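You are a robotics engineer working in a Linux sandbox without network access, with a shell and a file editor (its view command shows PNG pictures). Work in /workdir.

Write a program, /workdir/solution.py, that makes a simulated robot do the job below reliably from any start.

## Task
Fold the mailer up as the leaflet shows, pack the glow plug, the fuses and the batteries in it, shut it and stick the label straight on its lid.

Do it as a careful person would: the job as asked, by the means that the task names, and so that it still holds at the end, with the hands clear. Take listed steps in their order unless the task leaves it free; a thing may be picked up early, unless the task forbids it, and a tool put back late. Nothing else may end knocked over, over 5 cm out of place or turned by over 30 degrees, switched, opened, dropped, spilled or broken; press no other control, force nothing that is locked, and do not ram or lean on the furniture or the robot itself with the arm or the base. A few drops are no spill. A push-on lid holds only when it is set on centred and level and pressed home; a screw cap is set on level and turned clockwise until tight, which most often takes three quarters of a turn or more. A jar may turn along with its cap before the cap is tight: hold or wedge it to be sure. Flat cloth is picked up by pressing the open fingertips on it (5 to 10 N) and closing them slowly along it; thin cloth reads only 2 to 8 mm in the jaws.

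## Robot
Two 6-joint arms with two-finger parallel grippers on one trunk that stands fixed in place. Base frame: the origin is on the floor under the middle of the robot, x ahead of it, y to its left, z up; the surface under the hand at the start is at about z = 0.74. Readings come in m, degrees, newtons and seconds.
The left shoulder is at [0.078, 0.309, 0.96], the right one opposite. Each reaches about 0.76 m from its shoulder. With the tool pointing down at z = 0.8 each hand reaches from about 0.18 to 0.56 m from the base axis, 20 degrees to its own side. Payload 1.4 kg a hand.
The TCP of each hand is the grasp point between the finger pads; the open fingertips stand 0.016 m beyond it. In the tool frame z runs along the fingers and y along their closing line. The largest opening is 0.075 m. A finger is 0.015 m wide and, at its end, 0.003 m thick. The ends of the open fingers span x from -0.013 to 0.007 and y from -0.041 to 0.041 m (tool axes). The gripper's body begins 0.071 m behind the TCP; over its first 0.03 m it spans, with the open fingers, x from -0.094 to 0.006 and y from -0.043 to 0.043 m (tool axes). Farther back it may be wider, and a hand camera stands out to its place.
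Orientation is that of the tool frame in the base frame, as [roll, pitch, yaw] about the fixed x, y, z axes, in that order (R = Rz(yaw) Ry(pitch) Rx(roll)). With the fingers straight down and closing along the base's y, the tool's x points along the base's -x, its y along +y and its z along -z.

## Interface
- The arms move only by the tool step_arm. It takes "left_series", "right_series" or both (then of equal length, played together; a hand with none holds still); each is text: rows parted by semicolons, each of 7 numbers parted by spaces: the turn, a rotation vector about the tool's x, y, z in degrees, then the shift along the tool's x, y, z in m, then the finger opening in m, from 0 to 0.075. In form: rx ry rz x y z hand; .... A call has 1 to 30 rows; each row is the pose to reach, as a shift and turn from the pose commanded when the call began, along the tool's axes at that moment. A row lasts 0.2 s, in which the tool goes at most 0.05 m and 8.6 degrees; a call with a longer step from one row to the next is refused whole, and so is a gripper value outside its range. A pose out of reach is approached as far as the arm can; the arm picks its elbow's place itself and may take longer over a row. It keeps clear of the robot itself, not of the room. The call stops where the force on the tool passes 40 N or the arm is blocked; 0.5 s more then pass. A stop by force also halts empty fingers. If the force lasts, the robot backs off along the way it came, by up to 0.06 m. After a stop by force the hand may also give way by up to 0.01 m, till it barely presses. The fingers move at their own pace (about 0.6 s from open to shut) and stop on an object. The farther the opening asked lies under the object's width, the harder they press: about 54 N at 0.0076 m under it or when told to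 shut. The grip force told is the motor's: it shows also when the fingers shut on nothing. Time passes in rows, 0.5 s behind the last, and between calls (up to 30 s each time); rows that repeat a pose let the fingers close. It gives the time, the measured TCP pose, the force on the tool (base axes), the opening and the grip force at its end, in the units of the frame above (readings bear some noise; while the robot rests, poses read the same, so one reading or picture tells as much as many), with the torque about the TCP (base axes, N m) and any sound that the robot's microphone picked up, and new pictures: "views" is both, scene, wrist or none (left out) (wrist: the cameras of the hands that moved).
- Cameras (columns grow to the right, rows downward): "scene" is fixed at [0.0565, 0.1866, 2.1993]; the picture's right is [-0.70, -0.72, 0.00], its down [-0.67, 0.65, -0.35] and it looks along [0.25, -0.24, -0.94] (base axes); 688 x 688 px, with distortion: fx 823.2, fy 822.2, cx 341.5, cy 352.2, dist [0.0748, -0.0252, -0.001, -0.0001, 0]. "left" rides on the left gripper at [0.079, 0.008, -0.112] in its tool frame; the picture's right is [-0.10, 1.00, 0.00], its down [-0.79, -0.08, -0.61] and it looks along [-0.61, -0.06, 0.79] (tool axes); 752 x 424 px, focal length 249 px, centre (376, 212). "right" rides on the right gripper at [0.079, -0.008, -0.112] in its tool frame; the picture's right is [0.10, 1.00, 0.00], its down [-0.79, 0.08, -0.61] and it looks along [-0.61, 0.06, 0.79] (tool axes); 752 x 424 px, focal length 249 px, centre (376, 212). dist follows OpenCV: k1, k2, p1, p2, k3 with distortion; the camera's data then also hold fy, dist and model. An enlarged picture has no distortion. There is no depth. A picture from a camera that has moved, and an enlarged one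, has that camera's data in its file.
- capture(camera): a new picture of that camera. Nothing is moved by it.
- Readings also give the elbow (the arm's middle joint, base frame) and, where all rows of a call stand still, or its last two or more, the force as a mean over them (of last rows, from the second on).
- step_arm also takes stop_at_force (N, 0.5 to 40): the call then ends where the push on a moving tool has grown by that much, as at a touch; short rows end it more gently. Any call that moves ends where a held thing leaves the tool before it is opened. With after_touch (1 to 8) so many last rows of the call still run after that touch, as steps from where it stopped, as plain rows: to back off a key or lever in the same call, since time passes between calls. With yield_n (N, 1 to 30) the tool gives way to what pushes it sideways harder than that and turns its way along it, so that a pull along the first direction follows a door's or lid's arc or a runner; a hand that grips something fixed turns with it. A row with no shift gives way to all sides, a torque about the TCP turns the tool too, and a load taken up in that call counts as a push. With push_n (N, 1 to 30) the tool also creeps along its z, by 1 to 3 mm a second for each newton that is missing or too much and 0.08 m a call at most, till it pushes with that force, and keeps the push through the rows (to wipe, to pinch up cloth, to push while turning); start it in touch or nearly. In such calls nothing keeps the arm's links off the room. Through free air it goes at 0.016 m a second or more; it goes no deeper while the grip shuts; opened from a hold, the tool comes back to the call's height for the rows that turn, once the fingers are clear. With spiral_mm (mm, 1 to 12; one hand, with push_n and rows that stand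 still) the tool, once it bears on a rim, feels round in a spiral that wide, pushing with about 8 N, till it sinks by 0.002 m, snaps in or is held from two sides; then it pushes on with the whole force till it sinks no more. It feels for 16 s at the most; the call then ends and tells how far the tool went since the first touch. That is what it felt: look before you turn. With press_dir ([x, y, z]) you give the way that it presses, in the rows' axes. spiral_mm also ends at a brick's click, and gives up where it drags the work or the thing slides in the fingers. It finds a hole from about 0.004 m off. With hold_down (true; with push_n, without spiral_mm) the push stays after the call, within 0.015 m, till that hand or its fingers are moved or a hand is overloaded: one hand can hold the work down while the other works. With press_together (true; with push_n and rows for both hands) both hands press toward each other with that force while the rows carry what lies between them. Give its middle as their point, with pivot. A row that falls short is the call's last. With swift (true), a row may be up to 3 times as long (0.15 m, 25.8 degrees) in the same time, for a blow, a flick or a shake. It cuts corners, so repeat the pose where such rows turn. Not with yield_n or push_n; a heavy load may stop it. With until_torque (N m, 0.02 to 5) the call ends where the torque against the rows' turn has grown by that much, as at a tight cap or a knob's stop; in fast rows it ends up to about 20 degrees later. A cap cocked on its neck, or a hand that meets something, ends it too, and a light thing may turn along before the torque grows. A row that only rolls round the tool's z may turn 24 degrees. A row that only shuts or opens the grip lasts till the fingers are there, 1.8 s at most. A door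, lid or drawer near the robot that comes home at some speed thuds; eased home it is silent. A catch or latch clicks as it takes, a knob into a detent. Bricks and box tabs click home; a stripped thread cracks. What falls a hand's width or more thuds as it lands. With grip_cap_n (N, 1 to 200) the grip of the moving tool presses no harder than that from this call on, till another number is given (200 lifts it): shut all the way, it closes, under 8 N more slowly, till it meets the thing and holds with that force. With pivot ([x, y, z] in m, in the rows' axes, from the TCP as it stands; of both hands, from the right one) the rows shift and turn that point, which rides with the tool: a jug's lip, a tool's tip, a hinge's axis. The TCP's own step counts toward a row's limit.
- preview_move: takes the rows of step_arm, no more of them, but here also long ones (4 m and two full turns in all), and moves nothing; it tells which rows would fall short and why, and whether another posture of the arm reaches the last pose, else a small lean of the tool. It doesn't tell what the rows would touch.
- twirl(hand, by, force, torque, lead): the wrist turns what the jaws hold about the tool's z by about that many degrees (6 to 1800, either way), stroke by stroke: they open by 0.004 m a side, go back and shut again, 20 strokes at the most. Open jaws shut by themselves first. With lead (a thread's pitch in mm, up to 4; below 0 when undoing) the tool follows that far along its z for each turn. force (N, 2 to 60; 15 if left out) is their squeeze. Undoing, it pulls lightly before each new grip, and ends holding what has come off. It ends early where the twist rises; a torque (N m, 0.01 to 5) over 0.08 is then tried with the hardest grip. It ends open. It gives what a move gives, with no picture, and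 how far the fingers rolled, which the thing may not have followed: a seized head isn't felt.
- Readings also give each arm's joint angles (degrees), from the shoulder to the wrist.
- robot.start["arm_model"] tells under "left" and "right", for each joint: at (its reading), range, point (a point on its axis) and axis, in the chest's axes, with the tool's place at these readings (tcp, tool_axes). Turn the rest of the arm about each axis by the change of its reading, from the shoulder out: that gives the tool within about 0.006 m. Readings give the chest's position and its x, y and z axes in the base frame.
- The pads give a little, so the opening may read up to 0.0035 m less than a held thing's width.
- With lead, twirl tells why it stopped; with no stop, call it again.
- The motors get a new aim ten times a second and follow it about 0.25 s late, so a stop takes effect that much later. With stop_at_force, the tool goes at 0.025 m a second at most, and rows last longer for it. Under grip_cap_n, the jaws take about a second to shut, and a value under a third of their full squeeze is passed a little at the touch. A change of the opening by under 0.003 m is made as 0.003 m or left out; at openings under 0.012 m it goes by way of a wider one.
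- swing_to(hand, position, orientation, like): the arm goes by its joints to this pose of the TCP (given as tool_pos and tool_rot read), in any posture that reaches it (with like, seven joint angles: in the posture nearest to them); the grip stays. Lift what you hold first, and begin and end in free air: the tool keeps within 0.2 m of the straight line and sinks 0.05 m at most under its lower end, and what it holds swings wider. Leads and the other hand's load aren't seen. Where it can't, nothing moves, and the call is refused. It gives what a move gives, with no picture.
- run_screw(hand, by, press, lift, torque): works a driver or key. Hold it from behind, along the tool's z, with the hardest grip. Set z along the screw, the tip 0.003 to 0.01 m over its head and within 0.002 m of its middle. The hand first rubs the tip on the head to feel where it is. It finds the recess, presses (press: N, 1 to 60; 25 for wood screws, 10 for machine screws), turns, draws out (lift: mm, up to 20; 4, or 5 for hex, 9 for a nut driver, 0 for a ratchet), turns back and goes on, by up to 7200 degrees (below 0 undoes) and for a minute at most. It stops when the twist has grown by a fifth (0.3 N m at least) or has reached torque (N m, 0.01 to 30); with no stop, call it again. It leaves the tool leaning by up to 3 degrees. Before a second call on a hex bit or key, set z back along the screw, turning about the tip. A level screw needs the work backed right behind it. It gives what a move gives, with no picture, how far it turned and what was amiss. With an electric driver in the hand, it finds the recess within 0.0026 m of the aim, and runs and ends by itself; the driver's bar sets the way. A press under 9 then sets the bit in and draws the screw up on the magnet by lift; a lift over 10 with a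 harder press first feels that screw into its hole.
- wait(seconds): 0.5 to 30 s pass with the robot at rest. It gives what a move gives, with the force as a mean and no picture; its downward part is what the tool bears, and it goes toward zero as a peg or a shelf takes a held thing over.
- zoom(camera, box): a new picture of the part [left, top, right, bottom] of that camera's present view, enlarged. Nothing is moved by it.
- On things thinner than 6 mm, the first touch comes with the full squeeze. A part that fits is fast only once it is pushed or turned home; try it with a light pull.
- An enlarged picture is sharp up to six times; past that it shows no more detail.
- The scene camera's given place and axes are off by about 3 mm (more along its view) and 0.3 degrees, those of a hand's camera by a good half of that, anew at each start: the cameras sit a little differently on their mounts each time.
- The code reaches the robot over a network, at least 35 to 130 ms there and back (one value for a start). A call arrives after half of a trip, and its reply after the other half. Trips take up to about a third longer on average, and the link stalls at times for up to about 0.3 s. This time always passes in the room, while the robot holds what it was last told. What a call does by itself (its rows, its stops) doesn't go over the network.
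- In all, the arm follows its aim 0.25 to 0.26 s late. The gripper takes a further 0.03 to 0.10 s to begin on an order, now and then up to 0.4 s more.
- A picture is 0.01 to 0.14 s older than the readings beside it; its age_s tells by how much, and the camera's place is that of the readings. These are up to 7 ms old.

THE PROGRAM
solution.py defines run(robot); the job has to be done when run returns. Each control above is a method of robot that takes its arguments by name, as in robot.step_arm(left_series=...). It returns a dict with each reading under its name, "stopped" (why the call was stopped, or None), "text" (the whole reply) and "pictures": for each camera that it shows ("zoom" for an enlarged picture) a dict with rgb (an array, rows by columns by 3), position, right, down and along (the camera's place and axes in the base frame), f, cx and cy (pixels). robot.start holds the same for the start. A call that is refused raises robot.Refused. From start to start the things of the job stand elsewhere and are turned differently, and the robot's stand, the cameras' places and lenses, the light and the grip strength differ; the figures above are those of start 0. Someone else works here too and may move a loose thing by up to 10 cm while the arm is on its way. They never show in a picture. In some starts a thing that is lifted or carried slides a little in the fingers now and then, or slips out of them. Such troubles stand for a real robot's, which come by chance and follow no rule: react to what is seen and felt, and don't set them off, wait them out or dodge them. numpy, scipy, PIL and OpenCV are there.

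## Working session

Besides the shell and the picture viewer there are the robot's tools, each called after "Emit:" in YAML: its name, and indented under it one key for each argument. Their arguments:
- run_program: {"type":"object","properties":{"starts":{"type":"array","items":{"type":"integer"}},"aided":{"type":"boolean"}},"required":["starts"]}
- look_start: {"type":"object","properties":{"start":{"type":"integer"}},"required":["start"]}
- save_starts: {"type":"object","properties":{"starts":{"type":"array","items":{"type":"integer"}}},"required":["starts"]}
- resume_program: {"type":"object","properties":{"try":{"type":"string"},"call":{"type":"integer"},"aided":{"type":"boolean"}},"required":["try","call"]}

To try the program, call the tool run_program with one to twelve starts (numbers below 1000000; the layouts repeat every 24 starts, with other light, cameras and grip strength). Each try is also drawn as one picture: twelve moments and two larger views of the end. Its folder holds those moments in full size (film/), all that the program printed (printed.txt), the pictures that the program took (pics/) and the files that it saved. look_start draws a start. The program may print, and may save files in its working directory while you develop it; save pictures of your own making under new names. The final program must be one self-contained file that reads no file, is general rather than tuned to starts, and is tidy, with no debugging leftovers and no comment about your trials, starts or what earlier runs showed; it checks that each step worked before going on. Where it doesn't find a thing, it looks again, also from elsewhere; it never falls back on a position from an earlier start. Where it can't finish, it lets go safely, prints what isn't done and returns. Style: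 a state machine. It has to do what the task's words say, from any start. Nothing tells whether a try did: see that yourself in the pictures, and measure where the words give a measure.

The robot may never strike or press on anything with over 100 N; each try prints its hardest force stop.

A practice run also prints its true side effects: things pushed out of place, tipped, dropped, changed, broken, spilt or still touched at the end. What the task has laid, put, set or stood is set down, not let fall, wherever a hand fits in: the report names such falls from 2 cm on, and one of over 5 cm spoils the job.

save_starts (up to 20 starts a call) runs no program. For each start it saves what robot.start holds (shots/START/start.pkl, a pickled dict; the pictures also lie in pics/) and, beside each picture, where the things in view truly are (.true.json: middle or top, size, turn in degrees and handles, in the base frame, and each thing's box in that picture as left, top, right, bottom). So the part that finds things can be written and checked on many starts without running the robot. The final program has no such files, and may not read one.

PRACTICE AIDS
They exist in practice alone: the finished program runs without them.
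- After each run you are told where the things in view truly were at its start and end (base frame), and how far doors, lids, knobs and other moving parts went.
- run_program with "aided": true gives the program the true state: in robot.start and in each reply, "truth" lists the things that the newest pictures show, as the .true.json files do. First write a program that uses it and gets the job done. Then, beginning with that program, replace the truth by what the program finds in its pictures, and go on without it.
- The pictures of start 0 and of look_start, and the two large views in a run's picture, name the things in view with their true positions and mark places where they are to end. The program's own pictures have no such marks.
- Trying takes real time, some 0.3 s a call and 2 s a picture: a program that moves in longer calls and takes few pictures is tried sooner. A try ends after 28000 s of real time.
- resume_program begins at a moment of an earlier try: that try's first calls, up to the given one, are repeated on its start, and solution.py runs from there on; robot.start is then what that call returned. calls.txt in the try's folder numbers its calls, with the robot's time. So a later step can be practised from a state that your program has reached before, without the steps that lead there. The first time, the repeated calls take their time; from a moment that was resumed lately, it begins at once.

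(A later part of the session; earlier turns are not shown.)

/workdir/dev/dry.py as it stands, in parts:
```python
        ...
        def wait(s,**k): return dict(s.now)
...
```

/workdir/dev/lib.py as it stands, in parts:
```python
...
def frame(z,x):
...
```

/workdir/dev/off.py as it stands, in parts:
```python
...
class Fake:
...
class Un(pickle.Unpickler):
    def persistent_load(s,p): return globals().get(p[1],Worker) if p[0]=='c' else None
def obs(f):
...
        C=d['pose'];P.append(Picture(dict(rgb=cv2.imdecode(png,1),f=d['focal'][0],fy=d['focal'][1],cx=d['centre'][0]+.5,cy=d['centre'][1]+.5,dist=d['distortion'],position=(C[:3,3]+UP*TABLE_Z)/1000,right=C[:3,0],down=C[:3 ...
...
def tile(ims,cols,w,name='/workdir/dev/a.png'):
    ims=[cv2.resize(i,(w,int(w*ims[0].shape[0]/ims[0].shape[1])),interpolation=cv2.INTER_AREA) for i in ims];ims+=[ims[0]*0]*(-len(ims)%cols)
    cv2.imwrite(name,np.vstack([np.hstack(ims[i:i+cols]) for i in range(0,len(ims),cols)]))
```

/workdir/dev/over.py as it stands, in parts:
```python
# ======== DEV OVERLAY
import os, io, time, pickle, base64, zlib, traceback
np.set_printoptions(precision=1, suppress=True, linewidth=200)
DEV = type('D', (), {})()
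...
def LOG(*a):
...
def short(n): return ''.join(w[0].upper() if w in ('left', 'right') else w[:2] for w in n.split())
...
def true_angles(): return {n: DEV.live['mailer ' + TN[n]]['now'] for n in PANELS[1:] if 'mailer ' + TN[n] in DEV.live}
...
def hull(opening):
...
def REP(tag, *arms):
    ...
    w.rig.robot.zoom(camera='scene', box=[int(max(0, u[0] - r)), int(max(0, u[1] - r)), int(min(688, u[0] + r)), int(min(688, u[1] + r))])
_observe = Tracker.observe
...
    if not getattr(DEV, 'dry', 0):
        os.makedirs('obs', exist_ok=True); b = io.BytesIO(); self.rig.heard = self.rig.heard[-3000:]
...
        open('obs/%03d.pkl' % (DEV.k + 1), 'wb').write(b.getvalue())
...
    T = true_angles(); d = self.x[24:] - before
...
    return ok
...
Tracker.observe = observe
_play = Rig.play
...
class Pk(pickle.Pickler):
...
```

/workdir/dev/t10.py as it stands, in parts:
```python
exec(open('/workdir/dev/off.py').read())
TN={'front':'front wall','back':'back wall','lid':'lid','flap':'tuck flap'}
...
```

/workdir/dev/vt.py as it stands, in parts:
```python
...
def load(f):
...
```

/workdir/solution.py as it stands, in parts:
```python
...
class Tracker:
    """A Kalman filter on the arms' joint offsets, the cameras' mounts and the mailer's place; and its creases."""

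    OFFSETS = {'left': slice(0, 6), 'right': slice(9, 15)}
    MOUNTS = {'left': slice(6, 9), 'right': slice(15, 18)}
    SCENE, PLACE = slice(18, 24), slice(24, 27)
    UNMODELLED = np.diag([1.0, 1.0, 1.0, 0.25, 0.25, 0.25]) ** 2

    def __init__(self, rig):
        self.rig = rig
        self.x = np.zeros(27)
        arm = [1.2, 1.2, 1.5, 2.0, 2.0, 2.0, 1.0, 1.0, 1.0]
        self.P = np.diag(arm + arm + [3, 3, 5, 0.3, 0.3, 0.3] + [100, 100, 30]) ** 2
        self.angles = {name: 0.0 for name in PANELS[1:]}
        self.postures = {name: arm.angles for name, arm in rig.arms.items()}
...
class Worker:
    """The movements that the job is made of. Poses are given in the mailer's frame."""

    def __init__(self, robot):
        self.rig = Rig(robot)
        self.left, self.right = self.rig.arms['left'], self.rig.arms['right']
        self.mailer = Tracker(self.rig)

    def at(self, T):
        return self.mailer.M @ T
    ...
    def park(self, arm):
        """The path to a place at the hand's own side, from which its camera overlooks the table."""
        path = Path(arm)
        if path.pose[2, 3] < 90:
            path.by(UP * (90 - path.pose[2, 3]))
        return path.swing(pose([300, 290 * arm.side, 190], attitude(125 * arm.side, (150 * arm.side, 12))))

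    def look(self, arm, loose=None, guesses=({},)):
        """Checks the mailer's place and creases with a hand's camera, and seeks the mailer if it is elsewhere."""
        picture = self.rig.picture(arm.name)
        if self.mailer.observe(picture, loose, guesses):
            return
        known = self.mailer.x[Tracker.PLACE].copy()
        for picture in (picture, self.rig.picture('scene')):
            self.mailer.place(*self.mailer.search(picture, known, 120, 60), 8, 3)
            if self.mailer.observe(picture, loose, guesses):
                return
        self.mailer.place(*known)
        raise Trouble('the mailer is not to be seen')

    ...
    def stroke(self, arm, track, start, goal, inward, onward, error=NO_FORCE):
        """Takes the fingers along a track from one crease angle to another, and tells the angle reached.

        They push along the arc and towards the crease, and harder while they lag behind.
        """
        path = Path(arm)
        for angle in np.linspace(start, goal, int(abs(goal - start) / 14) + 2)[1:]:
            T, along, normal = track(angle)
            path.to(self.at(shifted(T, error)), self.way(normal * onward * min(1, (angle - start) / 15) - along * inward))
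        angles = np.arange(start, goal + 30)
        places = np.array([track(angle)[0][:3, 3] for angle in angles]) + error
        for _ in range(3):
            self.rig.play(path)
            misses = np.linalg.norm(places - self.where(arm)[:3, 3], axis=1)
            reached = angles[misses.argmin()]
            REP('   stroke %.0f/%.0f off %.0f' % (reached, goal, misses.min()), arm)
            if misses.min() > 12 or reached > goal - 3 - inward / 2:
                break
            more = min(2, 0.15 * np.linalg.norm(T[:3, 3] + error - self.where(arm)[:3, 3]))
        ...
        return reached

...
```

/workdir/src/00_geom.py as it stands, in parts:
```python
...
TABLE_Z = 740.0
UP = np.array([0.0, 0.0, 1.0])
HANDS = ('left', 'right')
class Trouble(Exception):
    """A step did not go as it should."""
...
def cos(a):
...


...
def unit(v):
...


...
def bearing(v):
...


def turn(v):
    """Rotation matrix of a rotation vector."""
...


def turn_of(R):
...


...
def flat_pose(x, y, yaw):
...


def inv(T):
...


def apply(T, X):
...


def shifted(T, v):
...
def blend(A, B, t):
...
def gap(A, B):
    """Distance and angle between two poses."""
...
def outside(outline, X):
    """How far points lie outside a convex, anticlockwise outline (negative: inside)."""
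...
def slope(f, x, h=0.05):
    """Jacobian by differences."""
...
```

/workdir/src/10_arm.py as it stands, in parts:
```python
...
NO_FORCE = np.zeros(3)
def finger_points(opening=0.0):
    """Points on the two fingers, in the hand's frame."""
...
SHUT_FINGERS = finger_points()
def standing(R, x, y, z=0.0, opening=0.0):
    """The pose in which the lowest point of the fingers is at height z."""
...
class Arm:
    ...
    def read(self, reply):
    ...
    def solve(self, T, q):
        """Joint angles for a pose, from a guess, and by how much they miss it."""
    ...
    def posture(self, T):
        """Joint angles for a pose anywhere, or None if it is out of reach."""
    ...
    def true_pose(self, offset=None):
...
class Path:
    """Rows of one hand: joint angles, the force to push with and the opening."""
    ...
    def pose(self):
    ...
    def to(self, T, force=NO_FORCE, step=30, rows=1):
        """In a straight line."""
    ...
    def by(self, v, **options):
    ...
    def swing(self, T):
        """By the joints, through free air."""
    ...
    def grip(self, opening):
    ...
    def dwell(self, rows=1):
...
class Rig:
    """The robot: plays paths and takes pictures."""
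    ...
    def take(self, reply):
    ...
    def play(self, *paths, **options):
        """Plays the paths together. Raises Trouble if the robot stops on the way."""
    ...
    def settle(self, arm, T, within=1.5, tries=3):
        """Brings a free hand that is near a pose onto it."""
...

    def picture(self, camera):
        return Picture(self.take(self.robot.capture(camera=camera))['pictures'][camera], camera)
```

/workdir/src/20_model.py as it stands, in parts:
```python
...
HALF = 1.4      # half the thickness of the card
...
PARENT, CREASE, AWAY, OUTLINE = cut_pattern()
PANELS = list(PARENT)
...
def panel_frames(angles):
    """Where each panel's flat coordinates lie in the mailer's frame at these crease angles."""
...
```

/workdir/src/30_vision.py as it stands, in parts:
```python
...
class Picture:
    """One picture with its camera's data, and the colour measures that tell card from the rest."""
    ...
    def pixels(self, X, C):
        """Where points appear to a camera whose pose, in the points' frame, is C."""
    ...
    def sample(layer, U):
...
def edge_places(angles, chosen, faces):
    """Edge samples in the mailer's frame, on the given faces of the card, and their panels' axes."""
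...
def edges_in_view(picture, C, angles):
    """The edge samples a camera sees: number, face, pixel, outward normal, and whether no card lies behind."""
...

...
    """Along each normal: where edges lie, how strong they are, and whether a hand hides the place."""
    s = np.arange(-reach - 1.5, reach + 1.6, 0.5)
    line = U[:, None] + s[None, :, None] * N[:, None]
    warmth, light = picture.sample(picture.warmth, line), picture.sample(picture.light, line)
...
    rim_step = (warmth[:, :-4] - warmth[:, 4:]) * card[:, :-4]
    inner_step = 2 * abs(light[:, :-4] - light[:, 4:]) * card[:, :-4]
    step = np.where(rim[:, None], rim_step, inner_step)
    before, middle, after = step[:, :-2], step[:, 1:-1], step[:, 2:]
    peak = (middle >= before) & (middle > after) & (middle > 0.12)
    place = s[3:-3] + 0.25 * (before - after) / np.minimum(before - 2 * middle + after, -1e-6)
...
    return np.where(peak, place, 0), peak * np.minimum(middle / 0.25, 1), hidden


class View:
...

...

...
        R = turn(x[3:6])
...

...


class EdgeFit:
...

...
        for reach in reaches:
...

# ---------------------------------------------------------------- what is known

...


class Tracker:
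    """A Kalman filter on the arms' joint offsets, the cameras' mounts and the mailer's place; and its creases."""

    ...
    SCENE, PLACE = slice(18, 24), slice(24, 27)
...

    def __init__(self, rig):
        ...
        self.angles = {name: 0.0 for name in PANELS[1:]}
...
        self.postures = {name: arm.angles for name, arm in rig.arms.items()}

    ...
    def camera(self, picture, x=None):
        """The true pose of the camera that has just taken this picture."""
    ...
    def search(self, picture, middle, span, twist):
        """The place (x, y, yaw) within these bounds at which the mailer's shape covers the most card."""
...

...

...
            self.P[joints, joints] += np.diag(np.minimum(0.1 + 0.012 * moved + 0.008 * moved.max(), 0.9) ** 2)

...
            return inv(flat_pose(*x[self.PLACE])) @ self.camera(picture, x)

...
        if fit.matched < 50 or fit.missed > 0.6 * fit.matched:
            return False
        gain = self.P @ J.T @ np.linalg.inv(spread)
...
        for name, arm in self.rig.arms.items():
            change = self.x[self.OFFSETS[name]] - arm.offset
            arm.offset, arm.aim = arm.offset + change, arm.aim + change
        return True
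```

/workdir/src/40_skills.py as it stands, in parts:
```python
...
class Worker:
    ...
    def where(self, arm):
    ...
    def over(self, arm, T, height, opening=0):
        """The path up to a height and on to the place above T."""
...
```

View /workdir/start0/pics/000_scene.png

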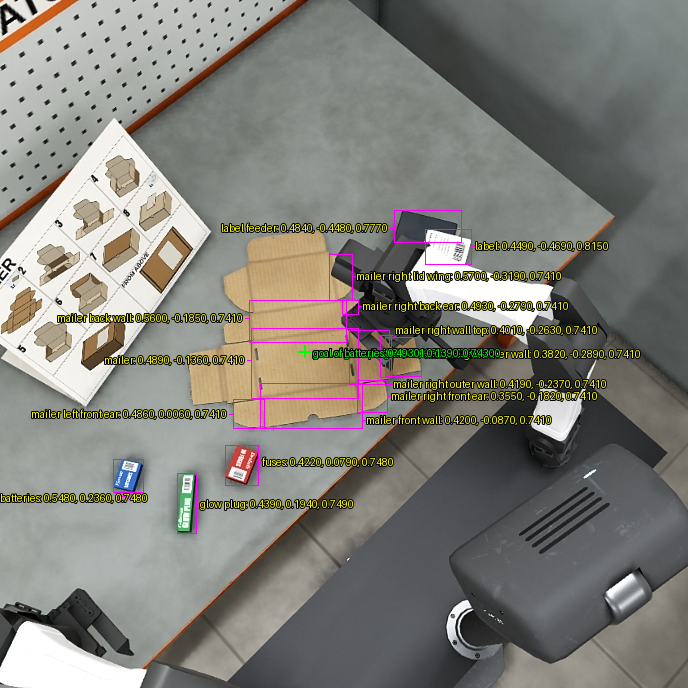

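```bash
cd /workdir; python3 - <<'EOF'
import re
s=open('src/30_vision.py').read()
a=s.index('def nudged');b=s.index('# ---------------------------------------------------------------- what is known')
s=s[:a]+'''def edge_candidates(picture, U, N, rim, reach):
    """Along each normal: where edges lie, how strong they are, and whether a hand hides the place."""
    s = np.arange(-reach - 1.5, reach + 1.6, 0.5)
    line = U[:, None] + s[None, :, None] * N[:, None]
    warmth, light = picture.sample(picture.warmth, line), picture.sample(picture.light, line)
    card = (warmth > picture.card_warmth) & (light > 3.4)
    rim_step = (warmth[:, :-4] - warmth[:, 4:]) * card[:, :-4]
    inner_step = 2 * abs(light[:, :-4] - light[:, 4:]) * card[:, :-4]
    step = np.where(rim[:, None], rim_step, inner_step)
    before, middle, after = step[:, :-2], step[:, 1:-1], step[:, 2:]
    peak = (middle >= before) & (middle > after) & (middle > 0.12)
    place = s[3:-3] + 0.25 * (before - after) / np.minimum(before - 2 * middle + after, -1e-6)
    hidden = ((light < picture.dark) & ~card)[:, abs(s) < 4].any(1)
    return np.where(peak, place, 0), peak * np.minimum(middle / 0.25, 1), hidden


class View:
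    """A picture and the pose that its camera is thought to have in the mailer's frame."""

    def __init__(self, picture, C):
        self.picture, self.C = picture, C
        self.pivot = np.zeros(3) if picture.camera == 'scene' else C[:3, 3] + 150 * C[:3, 2]

    def nudged(self, x):
        R = turn(x[3:6])
        return pose(self.pivot + R @ (self.C[:3, 3] - self.pivot) + x[:3], R @ self.C[:3, :3])

    def nudge_to(self, C):
        D = C @ inv(self.C)
        return np.r_[apply(D, self.pivot) - self.pivot, turn_of(D[:3, :3])]


class EdgeFit:
    """Fits the cameras' poses in the mailer's frame, and the loose creases' angles, to the edges in pictures."""

    def __init__(self, views, spread, angles, loose, nudges, reaches):
        self.views, self.first_angles, self.loose, self.n = views, angles, list(loose), len(spread)
        self.x = np.r_[nudges, np.zeros(len(loose))]
        self.prior = np.diag(np.r_[np.zeros(self.n), [1 / loose[name] ** 2 for name in self.loose]])
        self.prior[:self.n, :self.n] = np.linalg.inv(spread)
        for reach in reaches:
            self.improve(reach)
        self.angles = self.angles_at(self.x[self.n:])
        self.merit = self.matched - self.missed - self.x @ self.prior @ self.x

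    def angles_at(self, changes):
        return {**self.first_angles, **{name: self.first_angles[name] + c for name, c in zip(self.loose, changes)}}

    def evidence(self, number, reach):
        """For the edges in one view: their Jacobian, which are rims, and what the picture has near them."""
        view, columns = self.views[number], np.r_[6 * number:6 * number + 6, self.n:len(self.x)]
        x = self.x[columns]
        edges = edges_in_view(view.picture, view.nudged(x), self.angles_at(x[6:]))
        seen, faces, U, N, rim = [part[edges[-1] | (reach <= 12)] for part in edges]

        def offsets(x):
            X = edge_places(self.angles_at(x[6:]), seen, faces)[0]
            return ((view.picture.pixels(X, view.nudged(x)) - U) * N).sum(1)

        J = np.zeros((len(seen), len(self.x)))
        J[:, columns] = slope(offsets, x)
        return (J, rim, *edge_candidates(view.picture, U, N, rim, reach), U, np.full(len(U), number))

    def improve(self, reach):
        parts = zip(*[self.evidence(number, reach) for number in range(len(self.views))])
        J, rim, place, strength, hidden, U, number = map(np.concatenate, parts)
        change, each = np.zeros(len(self.x)), np.arange(len(J))
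        for scale in reach * np.array([0.7, 0.5, 0.4, 0.3, 0.3]):
            score = strength / (1 + ((place - (J @ change)[:, None]) / scale) ** 2) ** 2
            best = score.argmax(1)
            weight = score[each, best] * np.where(rim, 1, 0.5) / (4 * scale ** 2 + 1)
            H = J.T @ (J * weight[:, None]) + self.prior
            change = np.linalg.solve(H, J.T @ (weight * place[each, best]) - self.prior @ self.x)
        self.x = self.x + change
        self.covariance = np.linalg.inv(H)
        good = (strength[each, best] > 0) & (abs(place[each, best] - J @ change) < 1.5)
        self.matched, self.missed = int(good.sum()), int((~good & ~hidden & rim).sum())
        self.marks = U, good, rim, hidden, number


'''+s[b:]
a=s.index('    def observe(')
s=s[:a]+'''    def expect(self, angles, doubt):
        """These creases have been bent, to about these angles."""
        self.angles.update(angles)
        self.doubt.update({name: max(doubt, self.doubt[name]) for name in angles})

    def observe(self, *pictures):
        """Fits the mailer to pictures just taken, and tells whether it was there."""
        for name in [picture.camera for picture in pictures if picture.camera in HANDS]:
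            now, joints = self.rig.arms[name].angles, self.OFFSETS[name]
            moved, self.postures[name] = abs(now - self.postures[name]), now
            self.P[joints, joints] += np.diag(np.minimum(0.1 + 0.012 * moved + 0.008 * moved.max(), 0.9) ** 2)

        def relative(picture, x):
            return inv(flat_pose(*x[self.PLACE])) @ self.camera(picture, x)

        views = [View(picture, relative(picture, self.x)) for picture in pictures]
        J = slope(lambda x: np.concatenate([view.nudge_to(relative(view.picture, x)) for view in views]), self.x)
        spread = J @ self.P @ J.T + np.diag(np.tile(self.UNMODELLED, len(views)) ** 2)
        loose = {name: doubt for name, doubt in self.doubt.items() if doubt > 1.5}
        fit = max((EdgeFit(views, spread, self.angles, loose, np.zeros(len(J)), reaches + [8, 5, 3, 3])
                   for reaches in ([12], [40, 30, 20, 12])), key=lambda f: f.merit)
        for name in [name for name in loose if loose[name] >= UNSURE]:
            for angle in np.arange(0, 111, 10):
                if abs(angle - fit.angles[name]) > 5:
                    other = EdgeFit(views, spread, {**fit.angles, name: angle}, loose, fit.x[:fit.n], [8, 8, 5, 3, 3])
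                    fit = other if other.merit > fit.merit + 8 else fit
        self.last_fit = fit
        if fit.matched < 50 or fit.missed > 0.6 * fit.matched:
            return False
        gain = self.P @ J.T @ np.linalg.inv(spread)
        self.x = self.x + gain @ fit.x[:fit.n]
        self.P = self.P - gain @ (spread - fit.covariance[:fit.n, :fit.n]) @ gain.T
        self.angles.update(fit.angles)
        for name, variance in zip(loose, fit.covariance.diagonal()[fit.n:]):
            self.doubt[name] = min(loose[name], 3 * variance ** 0.5 + 0.2 * loose[name])
        for name, arm in self.rig.arms.items():
            change = self.x[self.OFFSETS[name]] - arm.offset
            arm.offset, arm.aim = arm.offset + change, arm.aim + change
        return True
'''
s=s.replace("UNMODELLED = np.diag([1.0, 1.0, 1.0, 0.25, 0.25, 0.25]) ** 2","UNMODELLED = np.array([1.0, 1.0, 1.0, 0.25, 0.25, 0.25])")
s=s.replace("        self.postures = {","        self.doubt = {name: 0.0 for name in PANELS[1:]}\n        self.postures = {")
s=s.replace("what is known\n\nclass","what is known\n\nUNSURE = 10     # a crease's doubt from which on any angle is tried for it\n\n\nclass")
open('src/30_vision.py','w').write(s)

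o=open('dev/over.py').read()
a=o.index('_observe = Tracker.observe');b=o.index('Tracker.observe = observe')
o=o[:a]+'''_observe = Tracker.observe
def observe(self, *pictures):
    if not getattr(DEV, 'dry', 0):
        os.makedirs('obs', exist_ok=True); b = io.BytesIO(); self.rig.heard = self.rig.heard[-3000:]
        Pk(b).dump((self, [({k: getattr(p, k) for k in ('camera', 'focal', 'centre', 'distortion', 'pose')}, cv2.imencode('.png', p.rgb)[1]) for p in pictures], DEV.live))
        open('obs/%03d.pkl' % (DEV.k + 1), 'wb').write(b.getvalue())
    before = self.x[24:].copy(); A = dict(self.angles); t0 = time.time(); ok = _observe(self, *pictures); f = self.last_fit; DEV.k += 1
    for p in pictures:
        if p.camera == 'scene': DEV.scene = Picture.__new__(Picture); DEV.scene.__dict__ = {k: getattr(p, k) for k in ('pose', 'focal', 'centre', 'distortion')}
    T = true_angles(); d = self.x[24:] - before
    LOG('  see%d' % DEV.k, ''.join(p.camera[0] for p in pictures), 'ok' if ok else 'FAIL', '%d/%d' % (f.matched, f.missed), 'd%.0f,%.0f,%.0f' % tuple(d), *([f.x[:f.n], time.time() - t0] if DEV.more else []),
        *['%s=%.0f(%s)' % (short(n), f.angles[n], '%.0f' % T[n] if n in T else '') for n in A if abs(f.angles[n] - A[n]) > 2 or abs(f.angles[n] - T.get(n, f.angles[n])) > 3])
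    os.makedirs('fit', exist_ok=True); cv2.imwrite('fit/%03d.jpg' % DEV.k, drawfit(pictures, f))
    return ok
def drawfit(pictures, f):
    I = [p.rgb[..., ::-1].copy() for p in pictures]
    for u, g, s, h, n in zip(*f.marks): cv2.circle(I[n], tuple(np.round(u).astype(int).tolist()), 1, ((0, 255, 0) if s else (255, 200, 0)) if g else ((128, 128, 128) if h else (0, 0, 255) if s else (255, 0, 255)), -1)
    return np.hstack([cv2.resize(i, (i.shape[1] * I[0].shape[0] // i.shape[0], I[0].shape[0])) for i in I])
'''+o[b:]
o=o.replace('import os, io,','import os, io, time,')
open('dev/over.py','w').write(o)

f=open('dev/off.py').read()
a=f.index('def obs(f)');b=f.index('def tile')
f=f[:a]+'''def obs(f):
    k,L,live=Un(open(f,'rb')).load();P=[]
    for d,png in L:
        C=d['pose'];P.append(Picture(dict(rgb=cv2.imdecode(png,1),f=d['focal'][0],fy=d['focal'][1],cx=d['centre'][0]+.5,cy=d['centre'][1]+.5,dist=d['distortion'],position=(C[:3,3]+UP*TABLE_Z)/1000,right=C[:3,0],down=C[:3,1],along=C[:3,2]),d['camera']))
    return k,P,live
_o=open('/workdir/dev/over.py').read()
for _a,_b in (('def drawfit','Tracker.observe = observe'),('def hull','def REP'),('def short','def true_angles')): exec(_o[_o.index(_a):_o.index(_b)])
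'''+f[b:].replace("int(w*.564)","int(w*ims[0].shape[0]/ims[0].shape[1])")
open('dev/off.py','w').write(f)
EOF
cat runs/021_start20/log.txt | head -60; cat runs/022_start20/log.txt | head -50
```

```text
  0.0   see1 s ok 377/92 d1,-2,-0 
  0.0   see2 l ok 416/6 d-3,1,0 
  0.0   see3 r ok 491/18 d2,-0,0 
  2.2 swung [ 13.6  12.4 104.   66.6  90.6 -12.8] [ 0.4  1.3 -0.8  2.5  0.6  4. ]
  3.5 swung [ 13.5  12.6 103.8  66.6  90.  -11.1] [ 0.3  1.6 -1.   2.5 -0.   5.7]
  6.2   see4 r ok 197/16 d1,0,0 
  6.2   see5 l ok 200/17 d-1,1,0 
  8.5 hold r [41.5 33.7  5.3] aim [35.  30.   4.5] F [-0.5 12.2 30.5] |  @431,32,169 t0
 10.8 touch 0.0 [ 5.9 -0.6 -2.1]
 12.1    stroke 31/36 off 1 l [  40.3 -110.4   27.6] aim [  40.9 -108.2   32.4] F [ -0.1 -15.6   1.3] | fr=29 @431,32,169 t0
 14.2   see6 l ok 146/54 d-1,0,0 fr=-1(9)
 17.2 touch 0.0 [ 2.2 -6.   1.7]
 19.0    stroke 65/60 off 9 l [ 40.3 -87.7  47. ] aim [ 37.2 -95.7  51.7] F [-0.5 -2.7 -3.8] | fr=62 @431,33,169 t0
 20.7   see7 l ok 258/46 d-0,0,0 fr=26(29)
 23.8 waited | fr=29 @431,33,169 t0
 26.0 touch 18.0 [3.2 2.3 0.8]
 27.7    stroke 88/90 off 1 l [ 38.1 -59.8  40.6] aim [ 38.2 -58.5  41.4] F [ 2.8 -5.3  1. ] | fr=88 @431,33,169 t0
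 29.4   see8 l ok 234/38 d-0,0,-0 fr=60(42)
 32.5 waited | fr=42 @431,33,169 t0
 34.6 touch 18.0 [ 0.7 -6.   4.7]
 36.1    stroke 102/110 off 12 l [ 36.1 -56.7  57. ] aim [ 35.7 -53.   43.4] F [ 3.9 -4.5 10.2] | fr=85 @431,33,169 t0
 37.8   see9 l ok 201/88 d0,0,-0 fr=78(46)
 41.0 waited | fr=46 @431,34,169 t0
 43.1 touch 18.0 [-0.7  6.   3.5]
 44.7    stroke 139/125 off 7 l [ 40.1 -26.1  29.2] aim [ 34.3 -31.5  37.6] F [ 3.8 -1.2  1.4] | fr=46 @431,34,169 t0
 46.4   see10 l ok 173/99 d-0,1,-0 fr=114(46)
 49.5 waited | fr=46 @431,34,169 t0
 51.7 touch 18.0 [-1.8  6.   3.2]
 52.8    stroke 150/135 off 13 l [ 42.  -26.9  20.2] aim [ 33.2 -26.   33. ] F [ 3.9 -0.9 -0.1] | fr=46 @431,34,169 t0
 54.5   see11 l ok 161/92 d0,0,-0 fr=125(46)
 57.6 waited | fr=46 @431,34,169 t0
  0.0   see1 s ok 377/92 d1,-2,-0 
  0.0   see2 l ok 416/6 d-3,1,0 
  0.0   see3 r ok 491/18 d2,-0,0 
  2.2 swung [ 13.5  12.8 103.6  66.9  90.5 -12.8] [ 0.3  1.7 -1.2  2.8  0.5  4. ]
  3.4 swung [ 13.5  12.6 103.9  66.6  90.  -11.1] [ 0.3  1.6 -0.9  2.4 -0.   5.7]
  6.0   see4 r ok 202/17 d1,0,0 
  6.0   see5 l ok 199/18 d-1,1,0 
  8.3 hold r [41.  38.7  5.4] aim [35.  35.   4.5] F [-0.6 11.8 30.2] |  @431,32,169 t0
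 10.6 touch 0.0 [ 5.9 -0.6 -2.1]
 12.1    stroke 32/36 off 1 l [  40.2 -109.8   28.7] aim [  40.9 -108.1   32.4] F [ -0.4 -15.2   1.3] | fr=30 @431,32,169 t0
 14.4 rest | fr=12 @431,32,169 t0
 14.4   see6 l ok 171/30 d-0,0,0 fr=5(12)
 17.2 touch 11.0 [ 3.3  0.1 -0.3]
 19.2    stroke 84/90 off 1 l [ 38.5 -65.6  46.1] aim [ 38.3 -60.7  47.2] F [ 1.8 -4.3  0.9] | fr=83 @431,32,169 t0
 20.0    stroke 86/90 off 1 l [ 38.5 -63.5  46.2] aim [ 38.3 -60.7  47.2] F [ 1.  -5.2  1.1] | fr=85 @431,32,169 t0
 23.7    dwell l [ 38.5 -63.5  46.2] aim [ 38.3 -60.7  47.2] F [ 1.  -5.2  1.1] | fr=87 @431,32,169 t0
 31.3    dwell l [ 38.5 -63.5  46.2] aim [ 38.3 -60.7  47.2] F [ 1.  -5.2  1.1] | fr=89 @431,33,169 t0
 33.2 rest | fr=51 @431,33,169 t0
 33.2   see7 l ok 231/45 d-0,-0,0 fr=51(51)
 35.7 touch 18.0 [-1.3  1.8  1.2]
 37.8    stroke 117/135 off 14 l [ 36.2 -46.4  25.8] aim [ 33.7 -30.2  31. ] F [ 3.3 -5.9  4. ] | fr=113 @431,33,169 t0
 39.9 rest | fr=57 @431,33,169 t0
 39.9   see8 l ok 260/38 d-0,0,0 fr=58(57)
 42.4 touch 18.0 [1.9 3.7 0.4]
 45.0    stroke 143/172 off 7 l [ 39.3 -29.5  22.6] aim [ 36.9 -16.1   7.8] F [ 1.9 -3.7 13.6] | fr=138 Rfrea=-5 Lfrea=-5 @431,33,169 t0
 45.9    stroke 145/172 off 7 l [ 39.1 -28.6  21.1] aim [ 36.9 -16.1   7.8] F [ 0.1 -4.1 15.3] | fr=141 Rfrea=-12 Lfrea=-12 @431,33,169 t0
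 46.7    stroke 147/172 off 6 l [ 39.  -27.8  20.4] aim [ 36.9 -16.1   7.8] F [ 0.7 -3.8 17. ] | fr=143 Rfrea=-17 Lfrea=-17 @431,33,169 t0
 49.0 rest | fr=78 Rfrea=-5 Lfrea=-5 @431,33,169 t0
 49.0   see9 l ok 238/30 d-0,0,-0 fr=79(78)
 51.5 touch 18.0 [-0.1  3.7  1.4]
 53.7    stroke 147/172 off 2 l [ 36.1 -24.3  24.1] aim [ 34.9 -16.1   8.7] F [ 2.3 -1.8 12.6] | fr=142 Rfrea=-13 Lfrea=-13 @431,34,169 t0
 54.7    stroke 149/172 off 2 l [ 36.  -23.3  22.7] aim [ 34.9 -16.1   8.7] F [ 1.1 -2.4 15.4] | fr=144 Rfrea=-20 Lfrea=-20 @431,34,169 t0
 55.6    stroke 151/172 off 2 l [ 35.6 -22.4  21.7] aim [ 34.9 -16.1   8.7] F [ 1.2 -3.2 16.2] | fr=146 Rfrea=-25 Lfrea=-25 @431,34,169 t0
 55.6    !card 3 row 2 l:front 5
 57.3    pressed l [ 36.2 -18.9  12.2] aim [ 35.  -19.2   1.8] F [-1.2 -1.7 24.3] | fr=161 Rfrea=-74 Lfrea=-74 @431,34,169 t0
 57.3    !card 5 row 0 l:front 7
 59.8 rest | fr=89 Rfrea=-37 Lfrea=-37 @431,34,169 t0
 59.8   see10 l ok 292/26 d0,0,-0 fr=88(89)
 70.7 waited | fr=89 Rfrea=-37 Lfrea=-37 @431,34,169 t0
101.4 waited | fr=89 Rfrea=-37 Lfrea=-37 @431,35,169 t0
```

```bash
cd /workdir; cat > src/40_skills.py <<'EOF'


# ---------------------------------------------------------------- where fingers meet the card

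CARD = 2 * HALF
ELASTIC = 16    # a crease bent by less than this springs back all the way
KEPT = 0.58     # the share of a deep bend that stays


def on_edge(panel, angles, x, R, overlap):
    """Shut fingers that bear on a panel's free edge from outside and reach past it by the overlap."""
    F, away = panel_frames(angles)[panel], AWAY[panel]
    edge = away * (OUTLINE[panel] @ away[:2]).max() + abs(np.cross(away, UP)) * x
    along, normal = F[:3, :3] @ away, F[:3, 2]
    inward = -R[:, 1] * np.sign(R[:, 1] @ away)
    face = unit(np.cross(np.cross(away, UP), inward))
    face = unit(face * -np.sign(face @ R[:, 2]) + 0.17 * inward)
    tip = apply(F, edge - UP * HALF) - overlap * (face if face @ normal > 0 else along)
    return pose(tip - 3 * inward, R)


def on_face(panel, angles, spot, R):
    """Shut fingers that bear on a panel's outer face, with their tips behind a spot on it."""
    F = panel_frames(angles)[panel]
    points = SHUT_FINGERS @ R.T @ F[:3, :3] + [*spot, 0]
    depth = points[outside(OUTLINE[panel], points) < 0, 2].max() + HALF
    return pose(apply(F, [*spot, -depth]), R)


class Bend:
    """The way of a hand that bends a crease.

    place(angles) gives the hand's pose; panel is the one that is pushed, across and towards its own crease;
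    give tells how far other creases yield meanwhile.
    """

    def __init__(self, angles, crease, panel, place, push, inward=0.0, give=None):
        self.rest, self.crease, self.panel, self.place = dict(angles), crease, panel, place
        self.push, self.inward, self.give = push, inward, give or {}
        self.start = angles[crease]
        self.shift = np.zeros(3)

    def load(self, angle):
        return np.clip((angle - self.start) / ELASTIC, 0, 1)

    def angles(self, angle):
        given = {name: self.rest[name] + give * self.load(angle) for name, give in self.give.items()}
        return {**self.rest, **given, self.crease: angle}

    def pose(self, angle):
        return shifted(self.place(self.angles(angle)), self.shift)

    def opening(self, angle):
        return 0

    def directions(self, angle):
        """Along the pushed panel, away from its crease, and across it."""
        F = panel_frames(self.angles(angle))[self.panel]
        return F[:3, :3] @ AWAY[self.panel], F[:3, 2]

    def force(self, angle):
        along, across = self.directions(angle)
        return across * self.push * self.load(angle) - along * self.inward

    def left_at(self, angle):
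        """The angle that the crease keeps after it was bent to this one."""
        return max(self.start, KEPT * angle - np.interp(angle, [20, 90], [10, 0]))


class Roll(Bend):
    """Raises a side wall and rolls its inner wall down: first with shut fingers, then between the two.

    Its angle is the outer wall's up to 90, and goes on with the turn of the inner wall.
    """

    LEAN = 37

    def __init__(self, angles, side):
        self.side, self.sign = side, 1 if side == 'right' else -1
        super().__init__(angles, side + ' outer', side + ' inner', None, 2.0, 0.5)
        self.bent = angles[side + ' top'] + angles[side + ' inner']

    def angles(self, angle):
        bent = max(self.bent + 12 * self.load(angle), angle - 90)
        top = min(bent * 0.55, 90)
        return {**self.rest, self.crease: min(angle, 90), self.side + ' top': top, self.panel: bent - top}

    def attitude(self, lean):
        return attitude(-90, (-90, 28), (90 - 90 * self.sign, lean))

    def opening(self, angle):
        return np.interp(angle, [100, 150, 180, 225, 270], [0, 64, 64, 46, 14])

    def pose(self, angle):
        R = self.attitude(np.interp(angle, [170, 225, 260], [self.LEAN, 10, 0]))
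        T = on_edge(self.panel, self.angles(angle), -8, R, 16)
        return shifted(T, R[:, 1] * np.sign(R[0, 1]) * self.sign * self.opening(angle) / 2)


# ---------------------------------------------------------------- skills

HOLD = 24       # the force with which a hand holds the mailer down


class Worker:
    """The movements that the job is made of. Poses are given in the mailer's frame."""

    def __init__(self, robot):
        self.rig = Rig(robot)
        self.left, self.right = self.rig.arms['left'], self.rig.arms['right']
        self.mailer = Tracker(self.rig)
        self.angles = self.mailer.angles

    def at(self, T):
        return self.mailer.M @ T

    def way(self, v):
        return self.mailer.M[:3, :3] @ v

    def where(self, arm):
        return inv(self.mailer.M) @ arm.true_pose()

    @staticmethod
    def up(arm, height):
        """The path on which a hand eases off and rises to a height."""
        path = Path(arm).by(NO_FORCE, rows=1 + int(np.linalg.norm(arm.force) > 8))
        return path.by(UP * max(0, height - path.pose[2, 3]))

    def park(self, arm):
        """The path to a place at the hand's own side, from which its camera overlooks the table."""
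        return self.up(arm, 90).swing(pose([300, 290 * arm.side, 190], attitude(125 * arm.side, (150 * arm.side, 12))))

    def look(self):
        """Checks the mailer's place and creases with the hands' cameras, and seeks it if it is elsewhere."""
        pictures = [self.rig.picture(name) for name in HANDS]
        if self.mailer.observe(*pictures):
            return
        known = self.mailer.x[Tracker.PLACE].copy()
        for picture in pictures + [self.rig.picture('scene')]:
            self.mailer.place(*self.mailer.search(picture, known, 120, 60), 8, 3)
            if self.mailer.observe(*pictures):
                return
        self.mailer.place(*known)
        raise Trouble('the mailer is not to be seen')

    def approach(self, height, *goals):
        """Takes hands to this height above their places and looks; again if the mailer has been moved."""
        for _ in range(3):
            before = self.mailer.M
            self.rig.play(*[self.up(arm, height).grip(0).swing(self.at(shifted(T, UP * max(0, height - T[2, 3]))))
                            for arm, T in goals])
            self.look()
            if max(gap(before, self.mailer.M)) < 15:
                return
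        raise Trouble('the mailer does not lie still')

    def hold(self, arm, T, against=NO_FORCE):
        """A hand comes down on the card and presses."""
        T = self.at(T)
        self.rig.play(Path(arm).to(shifted(T, UP * 10)).to(T, -UP * 3).to(T, self.way(against) - UP * HOLD, rows=2))
        REP('hold', arm)

    def withdraw(self, height, *arms):
        self.rig.play(*[self.up(arm, height) for arm in arms])
        self.look()

    def stroke(self, arm, bend, goal, dwell=0):
        """Bends a crease towards the goal, harder while the fingers lag behind, and tells the angle reached."""
        path = Path(arm)
        for angle in np.linspace(bend.start, goal, int((goal - bend.start) / 12) + 2)[1:]:
            path.grip(bend.opening(angle)).to(self.at(bend.pose(angle)), self.way(bend.force(angle)))
        angles = np.arange(bend.start, goal + 30)
        places = np.array([bend.pose(angle)[:3, 3] for angle in angles])
        for _ in range(4):
            self.rig.play(path)
            here = self.where(arm)[:3, 3]
            misses = np.linalg.norm(places - here, axis=1)
            reached = angles[misses.argmin()]
            REP('   stroke %.0f/%.0f off %.0f' % (reached, goal, misses.min()), arm)
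            if misses.min() > 15 or reached > goal - 2 - bend.inward / 2:
                break
            more = min(2, 0.2 * np.linalg.norm(bend.pose(goal)[:3, 3] - here))
            path = Path(arm).by(NO_FORCE, force=arm.force + self.way(bend.directions(goal)[1]) * more)
        if dwell:
            self.rig.wait(dwell)
            REP('   dwell', arm)
        return reached

    def release(self, arm, bend, angle):
        """The path on which the fingers go back with the card until it stays, and get clear of it."""
        path, rest = Path(arm), bend.left_at(angle)
        for step in np.linspace(angle, rest, int((angle - rest) / 15) + 2)[1:]:
            path.to(self.at(bend.pose(step)))
        self.mailer.expect({bend.crease: rest}, UNSURE)
        self.mailer.expect({name: self.angles[name] for name in bend.give}, 4)
        along, across = bend.directions(rest)
        return path.by(self.way(along * 8 - across * 10 * (across[2] < 0.8)))

    def lift(self, arm, bend, goal, dwell=0):
        """Shut fingers come from beside a panel's edge, push against it and carry it along its arc."""
        touch, away = bend.pose(bend.start), AWAY[bend.panel]
        raised = touch[2, 3] - standing(touch[:3, :3], 0, 0)[2, 3]
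        down = -UP * np.interp(raised, [0, 3], [3.5 if bend.inward > 3 else 1, 0])
        beside = shifted(touch, away * 10)
        path = Path(arm).to(self.at(shifted(beside, -touch[:3, 2] * 15))).to(self.at(beside), down, rows=2)
        self.rig.play(path.to(self.at(touch), down - self.way(away) * bend.inward, rows=3).dwell())
        error = self.where(arm)[:3, 3] - touch[:3, 3]
        LOG('touch', error)
        if bend.inward > 3:
            bend.shift = np.clip(error, -6, 6)
        reached = self.stroke(arm, bend, goal, dwell)
        path = self.release(arm, bend, reached)
        self.rig.play(path.by(-path.pose[:3, 2] * 25))

    def edge_bend(self, crease, panel, x, R, overlap, push, inward, give=None):
        """A bend by the free edge, with as much of the overlap as there is room for above the table."""
        room = on_edge(panel, self.angles, x, R, 0)[2, 3] - standing(R, 0, 0)[2, 3]
        overlap = np.clip(room / -R[2, 2], 0, overlap)
        return Bend(self.angles, crease, panel, lambda angles: on_edge(panel, angles, x, R, overlap), push, inward, give)

    def fold_by_edge(self, arm, bend, goal, holder, held, dwell=0):
        """One hand holds the mailer while the other bends a crease by a free edge."""
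        away = AWAY[bend.panel]
        above = shifted(bend.pose(bend.start), away * 15 + UP * 30)
        self.approach(75, (holder, held), (arm, above))
        self.hold(holder, held, away * min(6, bend.inward))
        self.lift(arm, bend, goal, dwell)
        self.withdraw(90, arm, holder)

    def carry_plan(self, goal):
        """The hand, and its grip on the front wall, that can take the mailer farthest towards the goal."""
        plans = []
        for arm in self.rig.arms.values():
            for camera in (0, 180):
                R = attitude(camera, (camera, 15), (-90, 90 - min(self.angles['front'], 90)))
                T = pose(apply(panel_frames(self.angles)['front'], [18 * cos(camera), -85, 0]), R)
                reached = [arm.posture(blend(self.mailer.M, goal, t) @ shifted(T, UP * z)) is not None
                           for t, z in [(0, 60)] + [(t, 0) for t in np.linspace(0, 1, 10)]]
                share = ((reached + [False]).index(False) - 2) / 9
                plans.append((share - 1e-4 * np.linalg.norm(self.at(T)[:3, 3] - arm.points[0]), share, arm, T))
        return max(plans, key=lambda plan: plan[0])[1:]

    def carry(self, goal):
        """Pinches the front wall and slides the mailer towards a goal."""
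        share, arm, T = self.carry_plan(goal)
        if share <= 0:
            raise Trouble('the front wall is out of reach')
        other = self.left if arm is self.right else self.right
        self.rig.play(self.park(other))
        self.approach(90, (arm, T))
        self.rig.play(Path(arm).grip(30).to(self.at(shifted(T, -T[:3, 2] * 45)), rows=2).to(self.at(T), step=15))
        self.rig.settle(arm, self.at(T), 2.5)
        self.rig.play(Path(arm).grip(0).dwell(3), grip_cap_n=20)
        REP('pinched', arm)
        if arm.width < 1:
            raise Trouble('the front wall was missed')
        T, start, path = self.where(arm), self.mailer.M, Path(arm)
        for t in np.linspace(0, share, 12)[1:]:
            path.to(blend(start, goal, t) @ T)
        self.rig.play(path.dwell())
        M = arm.true_pose() @ inv(T)
        self.mailer.place(*M[:2, 3], bearing(M[:3, 0]))
        REP('carried', arm)
        path = Path(arm).grip(30).dwell(3)
        self.rig.play(path.by(-path.pose[:3, 2] * 70), grip_cap_n=200)
        self.mailer.expect({'front': self.angles['front']}, 4)
        self.look()
EOF
python3 - <<'EOF'
s=open('/workdir/src/10_arm.py').read()
s=s.replace('''    def picture(self, camera):''','''    def wait(self, seconds):
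        self.take(self.robot.wait(seconds=seconds))

    def picture(self, camera):''')
open('/workdir/src/10_arm.py','w').write(s)
EOF
cat > dev/chk.py <<'EOF'
exec(open('/workdir/dev/off.py').read())
W=Worker(Fake(5))
def gaps(X,angles):
    o={}
    for n,F in panel_frames(angles).items():
        Y=apply(inv(F),X);o[n]=np.hypot(np.maximum(outside(OUTLINE[n],Y),0),Y[:,2]).min()-HALF
    return o
def dense(op):
    w=46+op*.32
    P=[finger_points(op),hull(op),[(x,y,z) for x in np.linspace(-95,5,21) for y in np.linspace(-w,w,15) for z in (-87,-97,-106)]]
    return np.vstack(P)
def check(arm,T,angles,skip=(),op=0,M=flat_pose(390,0,-90),other=None,tag=''):
    X=apply(T,dense(op));g=gaps(X,angles);g=sorted((round(v),short(n)) for n,v in g.items() if n not in skip)[:3]
    body=gaps(X[dense(op)[:,2]<-60],angles);b=min((round(v),short(n)) for n,v in body.items())
    ok=''.join('.x'[arm.posture(pose(d)@M@T) is None] for d in [(0,0,0),(50,0,0),(-30,0,0),(0,70,0),(0,-70,0)])
    Xw=apply(M,X);low=Xw[Xw[:,2]<190];h=''
    if other is not None:
        from scipy.spatial import cKDTree
        h='hands %.0f'%cKDTree(X).query(apply(other,hull(0)))[0].min()
    print(tag,T[:3,3].round(),g,'body',b,ok,'z%.0f x%.0f'%(X[:,2].min(),low[:,0].min() if len(low) else 999),h)
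A0={n:0. for n in PANELS[1:]}
EOF
cat > dev/t11.py <<'EOF'
exec(open('/workdir/dev/chk.py').read())
A={**A0,'front':81,'back':81,'lid':3,'flap':15}
H=standing(attitude(-90,(-90,25),(180,20)),-50,0,CARD);check(W.left,H,A,['base'],tag='holder')
print('front ear')
for a in range(0,151,30):
    B={**A,'right front ear':a};check(W.right,on_face('right front ear',B,(128,-84),attitude(-90,(-90,np.interp(a,[0,150],[10,22])),(0,np.interp(a,[0,150],[20,10])))),B,['right front ear'],other=H,tag=a)
print('back ear')
for a in range(0,151,15):
    B={**A,'right back ear':a,'right front ear':87};R=attitude(-90,(-90,np.interp(a,[15,90,150],[0,35,45])),(0,np.interp(a,[60,150],[45,10])))
    check(W.right,on_face('right back ear',B,(125,80),R),B,['right back ear'],other=H,tag=a)
print('roll')
A.update({n:87 for n in PANELS if 'ear' in n});A['right outer']=14
b=Roll(A,'right')
for a in range(15,271,15):
    B=b.angles(a);check(W.right,b.pose(a),B,['right inner'],b.opening(a),other=H,tag=a)
EOF
python3 dev/t11.py
```

```text
holder [-50.   0.   6.] [(12, 'Lwi'), (13, 'li'), (24, 'Lfrea')] body (12, 'Lwi') ..... z3 x238 
front ear
0 [128. -85.  25.] [(30, 'Rou'), (32, 'Rto'), (34, 'Rin')] body (39, 'Rfrea') ..... z23 x182 hands 154
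30 [132. -57.  29.] [(25, 'Rou'), (29, 'Rto'), (34, 'Rin')] body (40, 'fr') ..... z27 x205 hands 153
60 [117. -33.  33.] [(28, 'Rou'), (29, 'fr'), (31, 'Rwi')] body (31, 'Rwi') ..... z31 x224 hands 134
90 [ 95. -23.  34.] [(25, 'Rwi'), (26, 'fr'), (29, 'Rou')] body (25, 'Rwi') ..... z32 x229 hands 108
120 [ 79. -24.  34.] [(24, 'fr'), (29, 'Rwi'), (29, 'ba')] body (29, 'Rwi') ..... z32 x224 hands 90
150 [ 63. -31.  33.] [(14, 'fr'), (28, 'ba'), (38, 'Rou')] body (24, 'fr') ..... z30 x212 hands 73
back ear
0 [125.  71.  23.] [(19, 'Rou'), (21, 'Rwi'), (28, 'Rto')] body (21, 'Rwi') ..... z21 x363 hands 182
15 [126.  59.  25.] [(20, 'Rou'), (22, 'Rwi'), (29, 'Rto')] body (22, 'Rwi') ..... z23 x351 hands 179
30 [124.  50.  26.] [(21, 'Rou'), (23, 'Rwi'), (31, 'Rto')] body (23, 'Rwi') ..... z24 x324 hands 175
45 [120.  41.  28.] [(22, 'Rou'), (23, 'Rwi'), (31, 'ba')] body (23, 'Rwi') ..... z24 x300 hands 169
60 [114.  34.  29.] [(22, 'Rou'), (24, 'Rwi'), (30, 'ba')] body (24, 'Rwi') ..... z25 x279 hands 161
75 [106.  29.  30.] [(13, 'Rwi'), (23, 'Rou'), (26, 'ba')] body (14, 'Rwi') ..... z25 x262 hands 152
90 [96. 26. 30.] [(11, 'Rwi'), (13, 'Rfrea'), (23, 'Rou')] body (11, 'Rwi') ..... z25 x249 hands 130
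105 [85. 26. 30.] [(9, 'Rfrea'), (15, 'Rwi'), (23, 'ba')] body (15, 'Rwi') ..... z25 x247 hands 110
120 [76. 28. 30.] [(9, 'Rfrea'), (17, 'Rwi'), (22, 'ba')] body (16, 'Rfrea') ..... z25 x247 hands 91
135 [69. 32. 29.] [(6, 'Rfrea'), (18, 'Rwi'), (19, 'li')] body (12, 'Rfrea') ..... z24 x249 hands 75
150 [62. 38. 28.] [(12, 'Rfrea'), (17, 'Rwi'), (17, 'ba')] body (12, 'Rfrea') ..... z23 x253 hands 62
roll
15 [206.  -8.  16.] [(45, 'Rto'), (51, 'Rou'), (108, 'Rfrea')] body (34, 'Rin') ..... z12 x225 hands 247
30 [187.  -8.  55.] [(38, 'Rto'), (45, 'Rou'), (89, 'Rfrea')] body (35, 'Rin') ..... z51 x225 hands 221
45 [166.  -8.  79.] [(37, 'Rto'), (43, 'Rou'), (72, 'Rfrea')] body (35, 'Rin') ..... z74 x225 hands 197
60 [141.  -8.  94.] [(35, 'Rto'), (42, 'Rou'), (59, 'Rfrea')] body (37, 'Rin') ..... z90 x225 hands 172
75 [115.  -8. 103.] [(34, 'Rto'), (41, 'Rou'), (50, 'Rfrea')] body (38, 'Rin') ..... z99 x225 hands 147
90 [ 88.  -8. 104.] [(33, 'Rto'), (40, 'Rou'), (46, 'Rfrea')] body (41, 'Rin') ..... z100 x225 hands 120
105 [ 88.  -8. 102.] [(29, 'Rto'), (35, 'Rou'), (41, 'Rfrea')] body (41, 'Rin') ..... z96 x225 hands 117
120 [85. -8. 92.] [(14, 'Rto'), (20, 'Rou'), (27, 'Rfrea')] body (44, 'Rwi') ..... z81 x225 hands 107
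135 [83. -8. 80.] [(6, 'Rou'), (6, 'Rto'), (13, 'Rfrea')] body (43, 'fl') ..... z63 x225 hands 97
150 [83. -8. 66.] [(12, 'Rou'), (13, 'Rfrea'), (19, 'Rto')] body (37, 'Rwi') ..... z42 x225 hands 91
165 [78. -8. 55.] [(7, 'Rou'), (8, 'Rfrea'), (16, 'Rbaea')] body (33, 'Rwi') ..... z32 x225 hands 88
180 [77. -8. 47.] [(8, 'Rou'), (9, 'Rfrea'), (15, 'Rbaea')] body (31, 'Rwi') ..... z26 x225 hands 88
195 [77. -8. 40.] [(7, 'Rou'), (8, 'Rfrea'), (14, 'Rbaea')] body (31, 'Rwi') ..... z25 x225 hands 86
210 [79. -8. 34.] [(8, 'Rou'), (9, 'Rfrea'), (14, 'Rbaea')] body (29, 'Rou') ..... z23 x225 hands 81
225 [82. -8. 29.] [(10, 'Rou'), (11, 'Rfrea'), (15, 'Rbaea')] body (25, 'Rou') ..... z22 x225 hands 72
240 [85. -8. 24.] [(8, 'Rou'), (9, 'Rfrea'), (12, 'Rto')] body (19, 'Rou') ..... z19 x225 hands 71
255 [90. -8. 20.] [(7, 'Rto'), (8, 'Rfrea'), (8, 'Rou')] body (13, 'Rin') ..... z17 x225 hands 71
270 [95. -8. 19.] [(-1, 'Rto'), (2, 'Rfrea'), (4, 'Rou')] body (9, 'Rto') ..... z16 x225 hands 78
```

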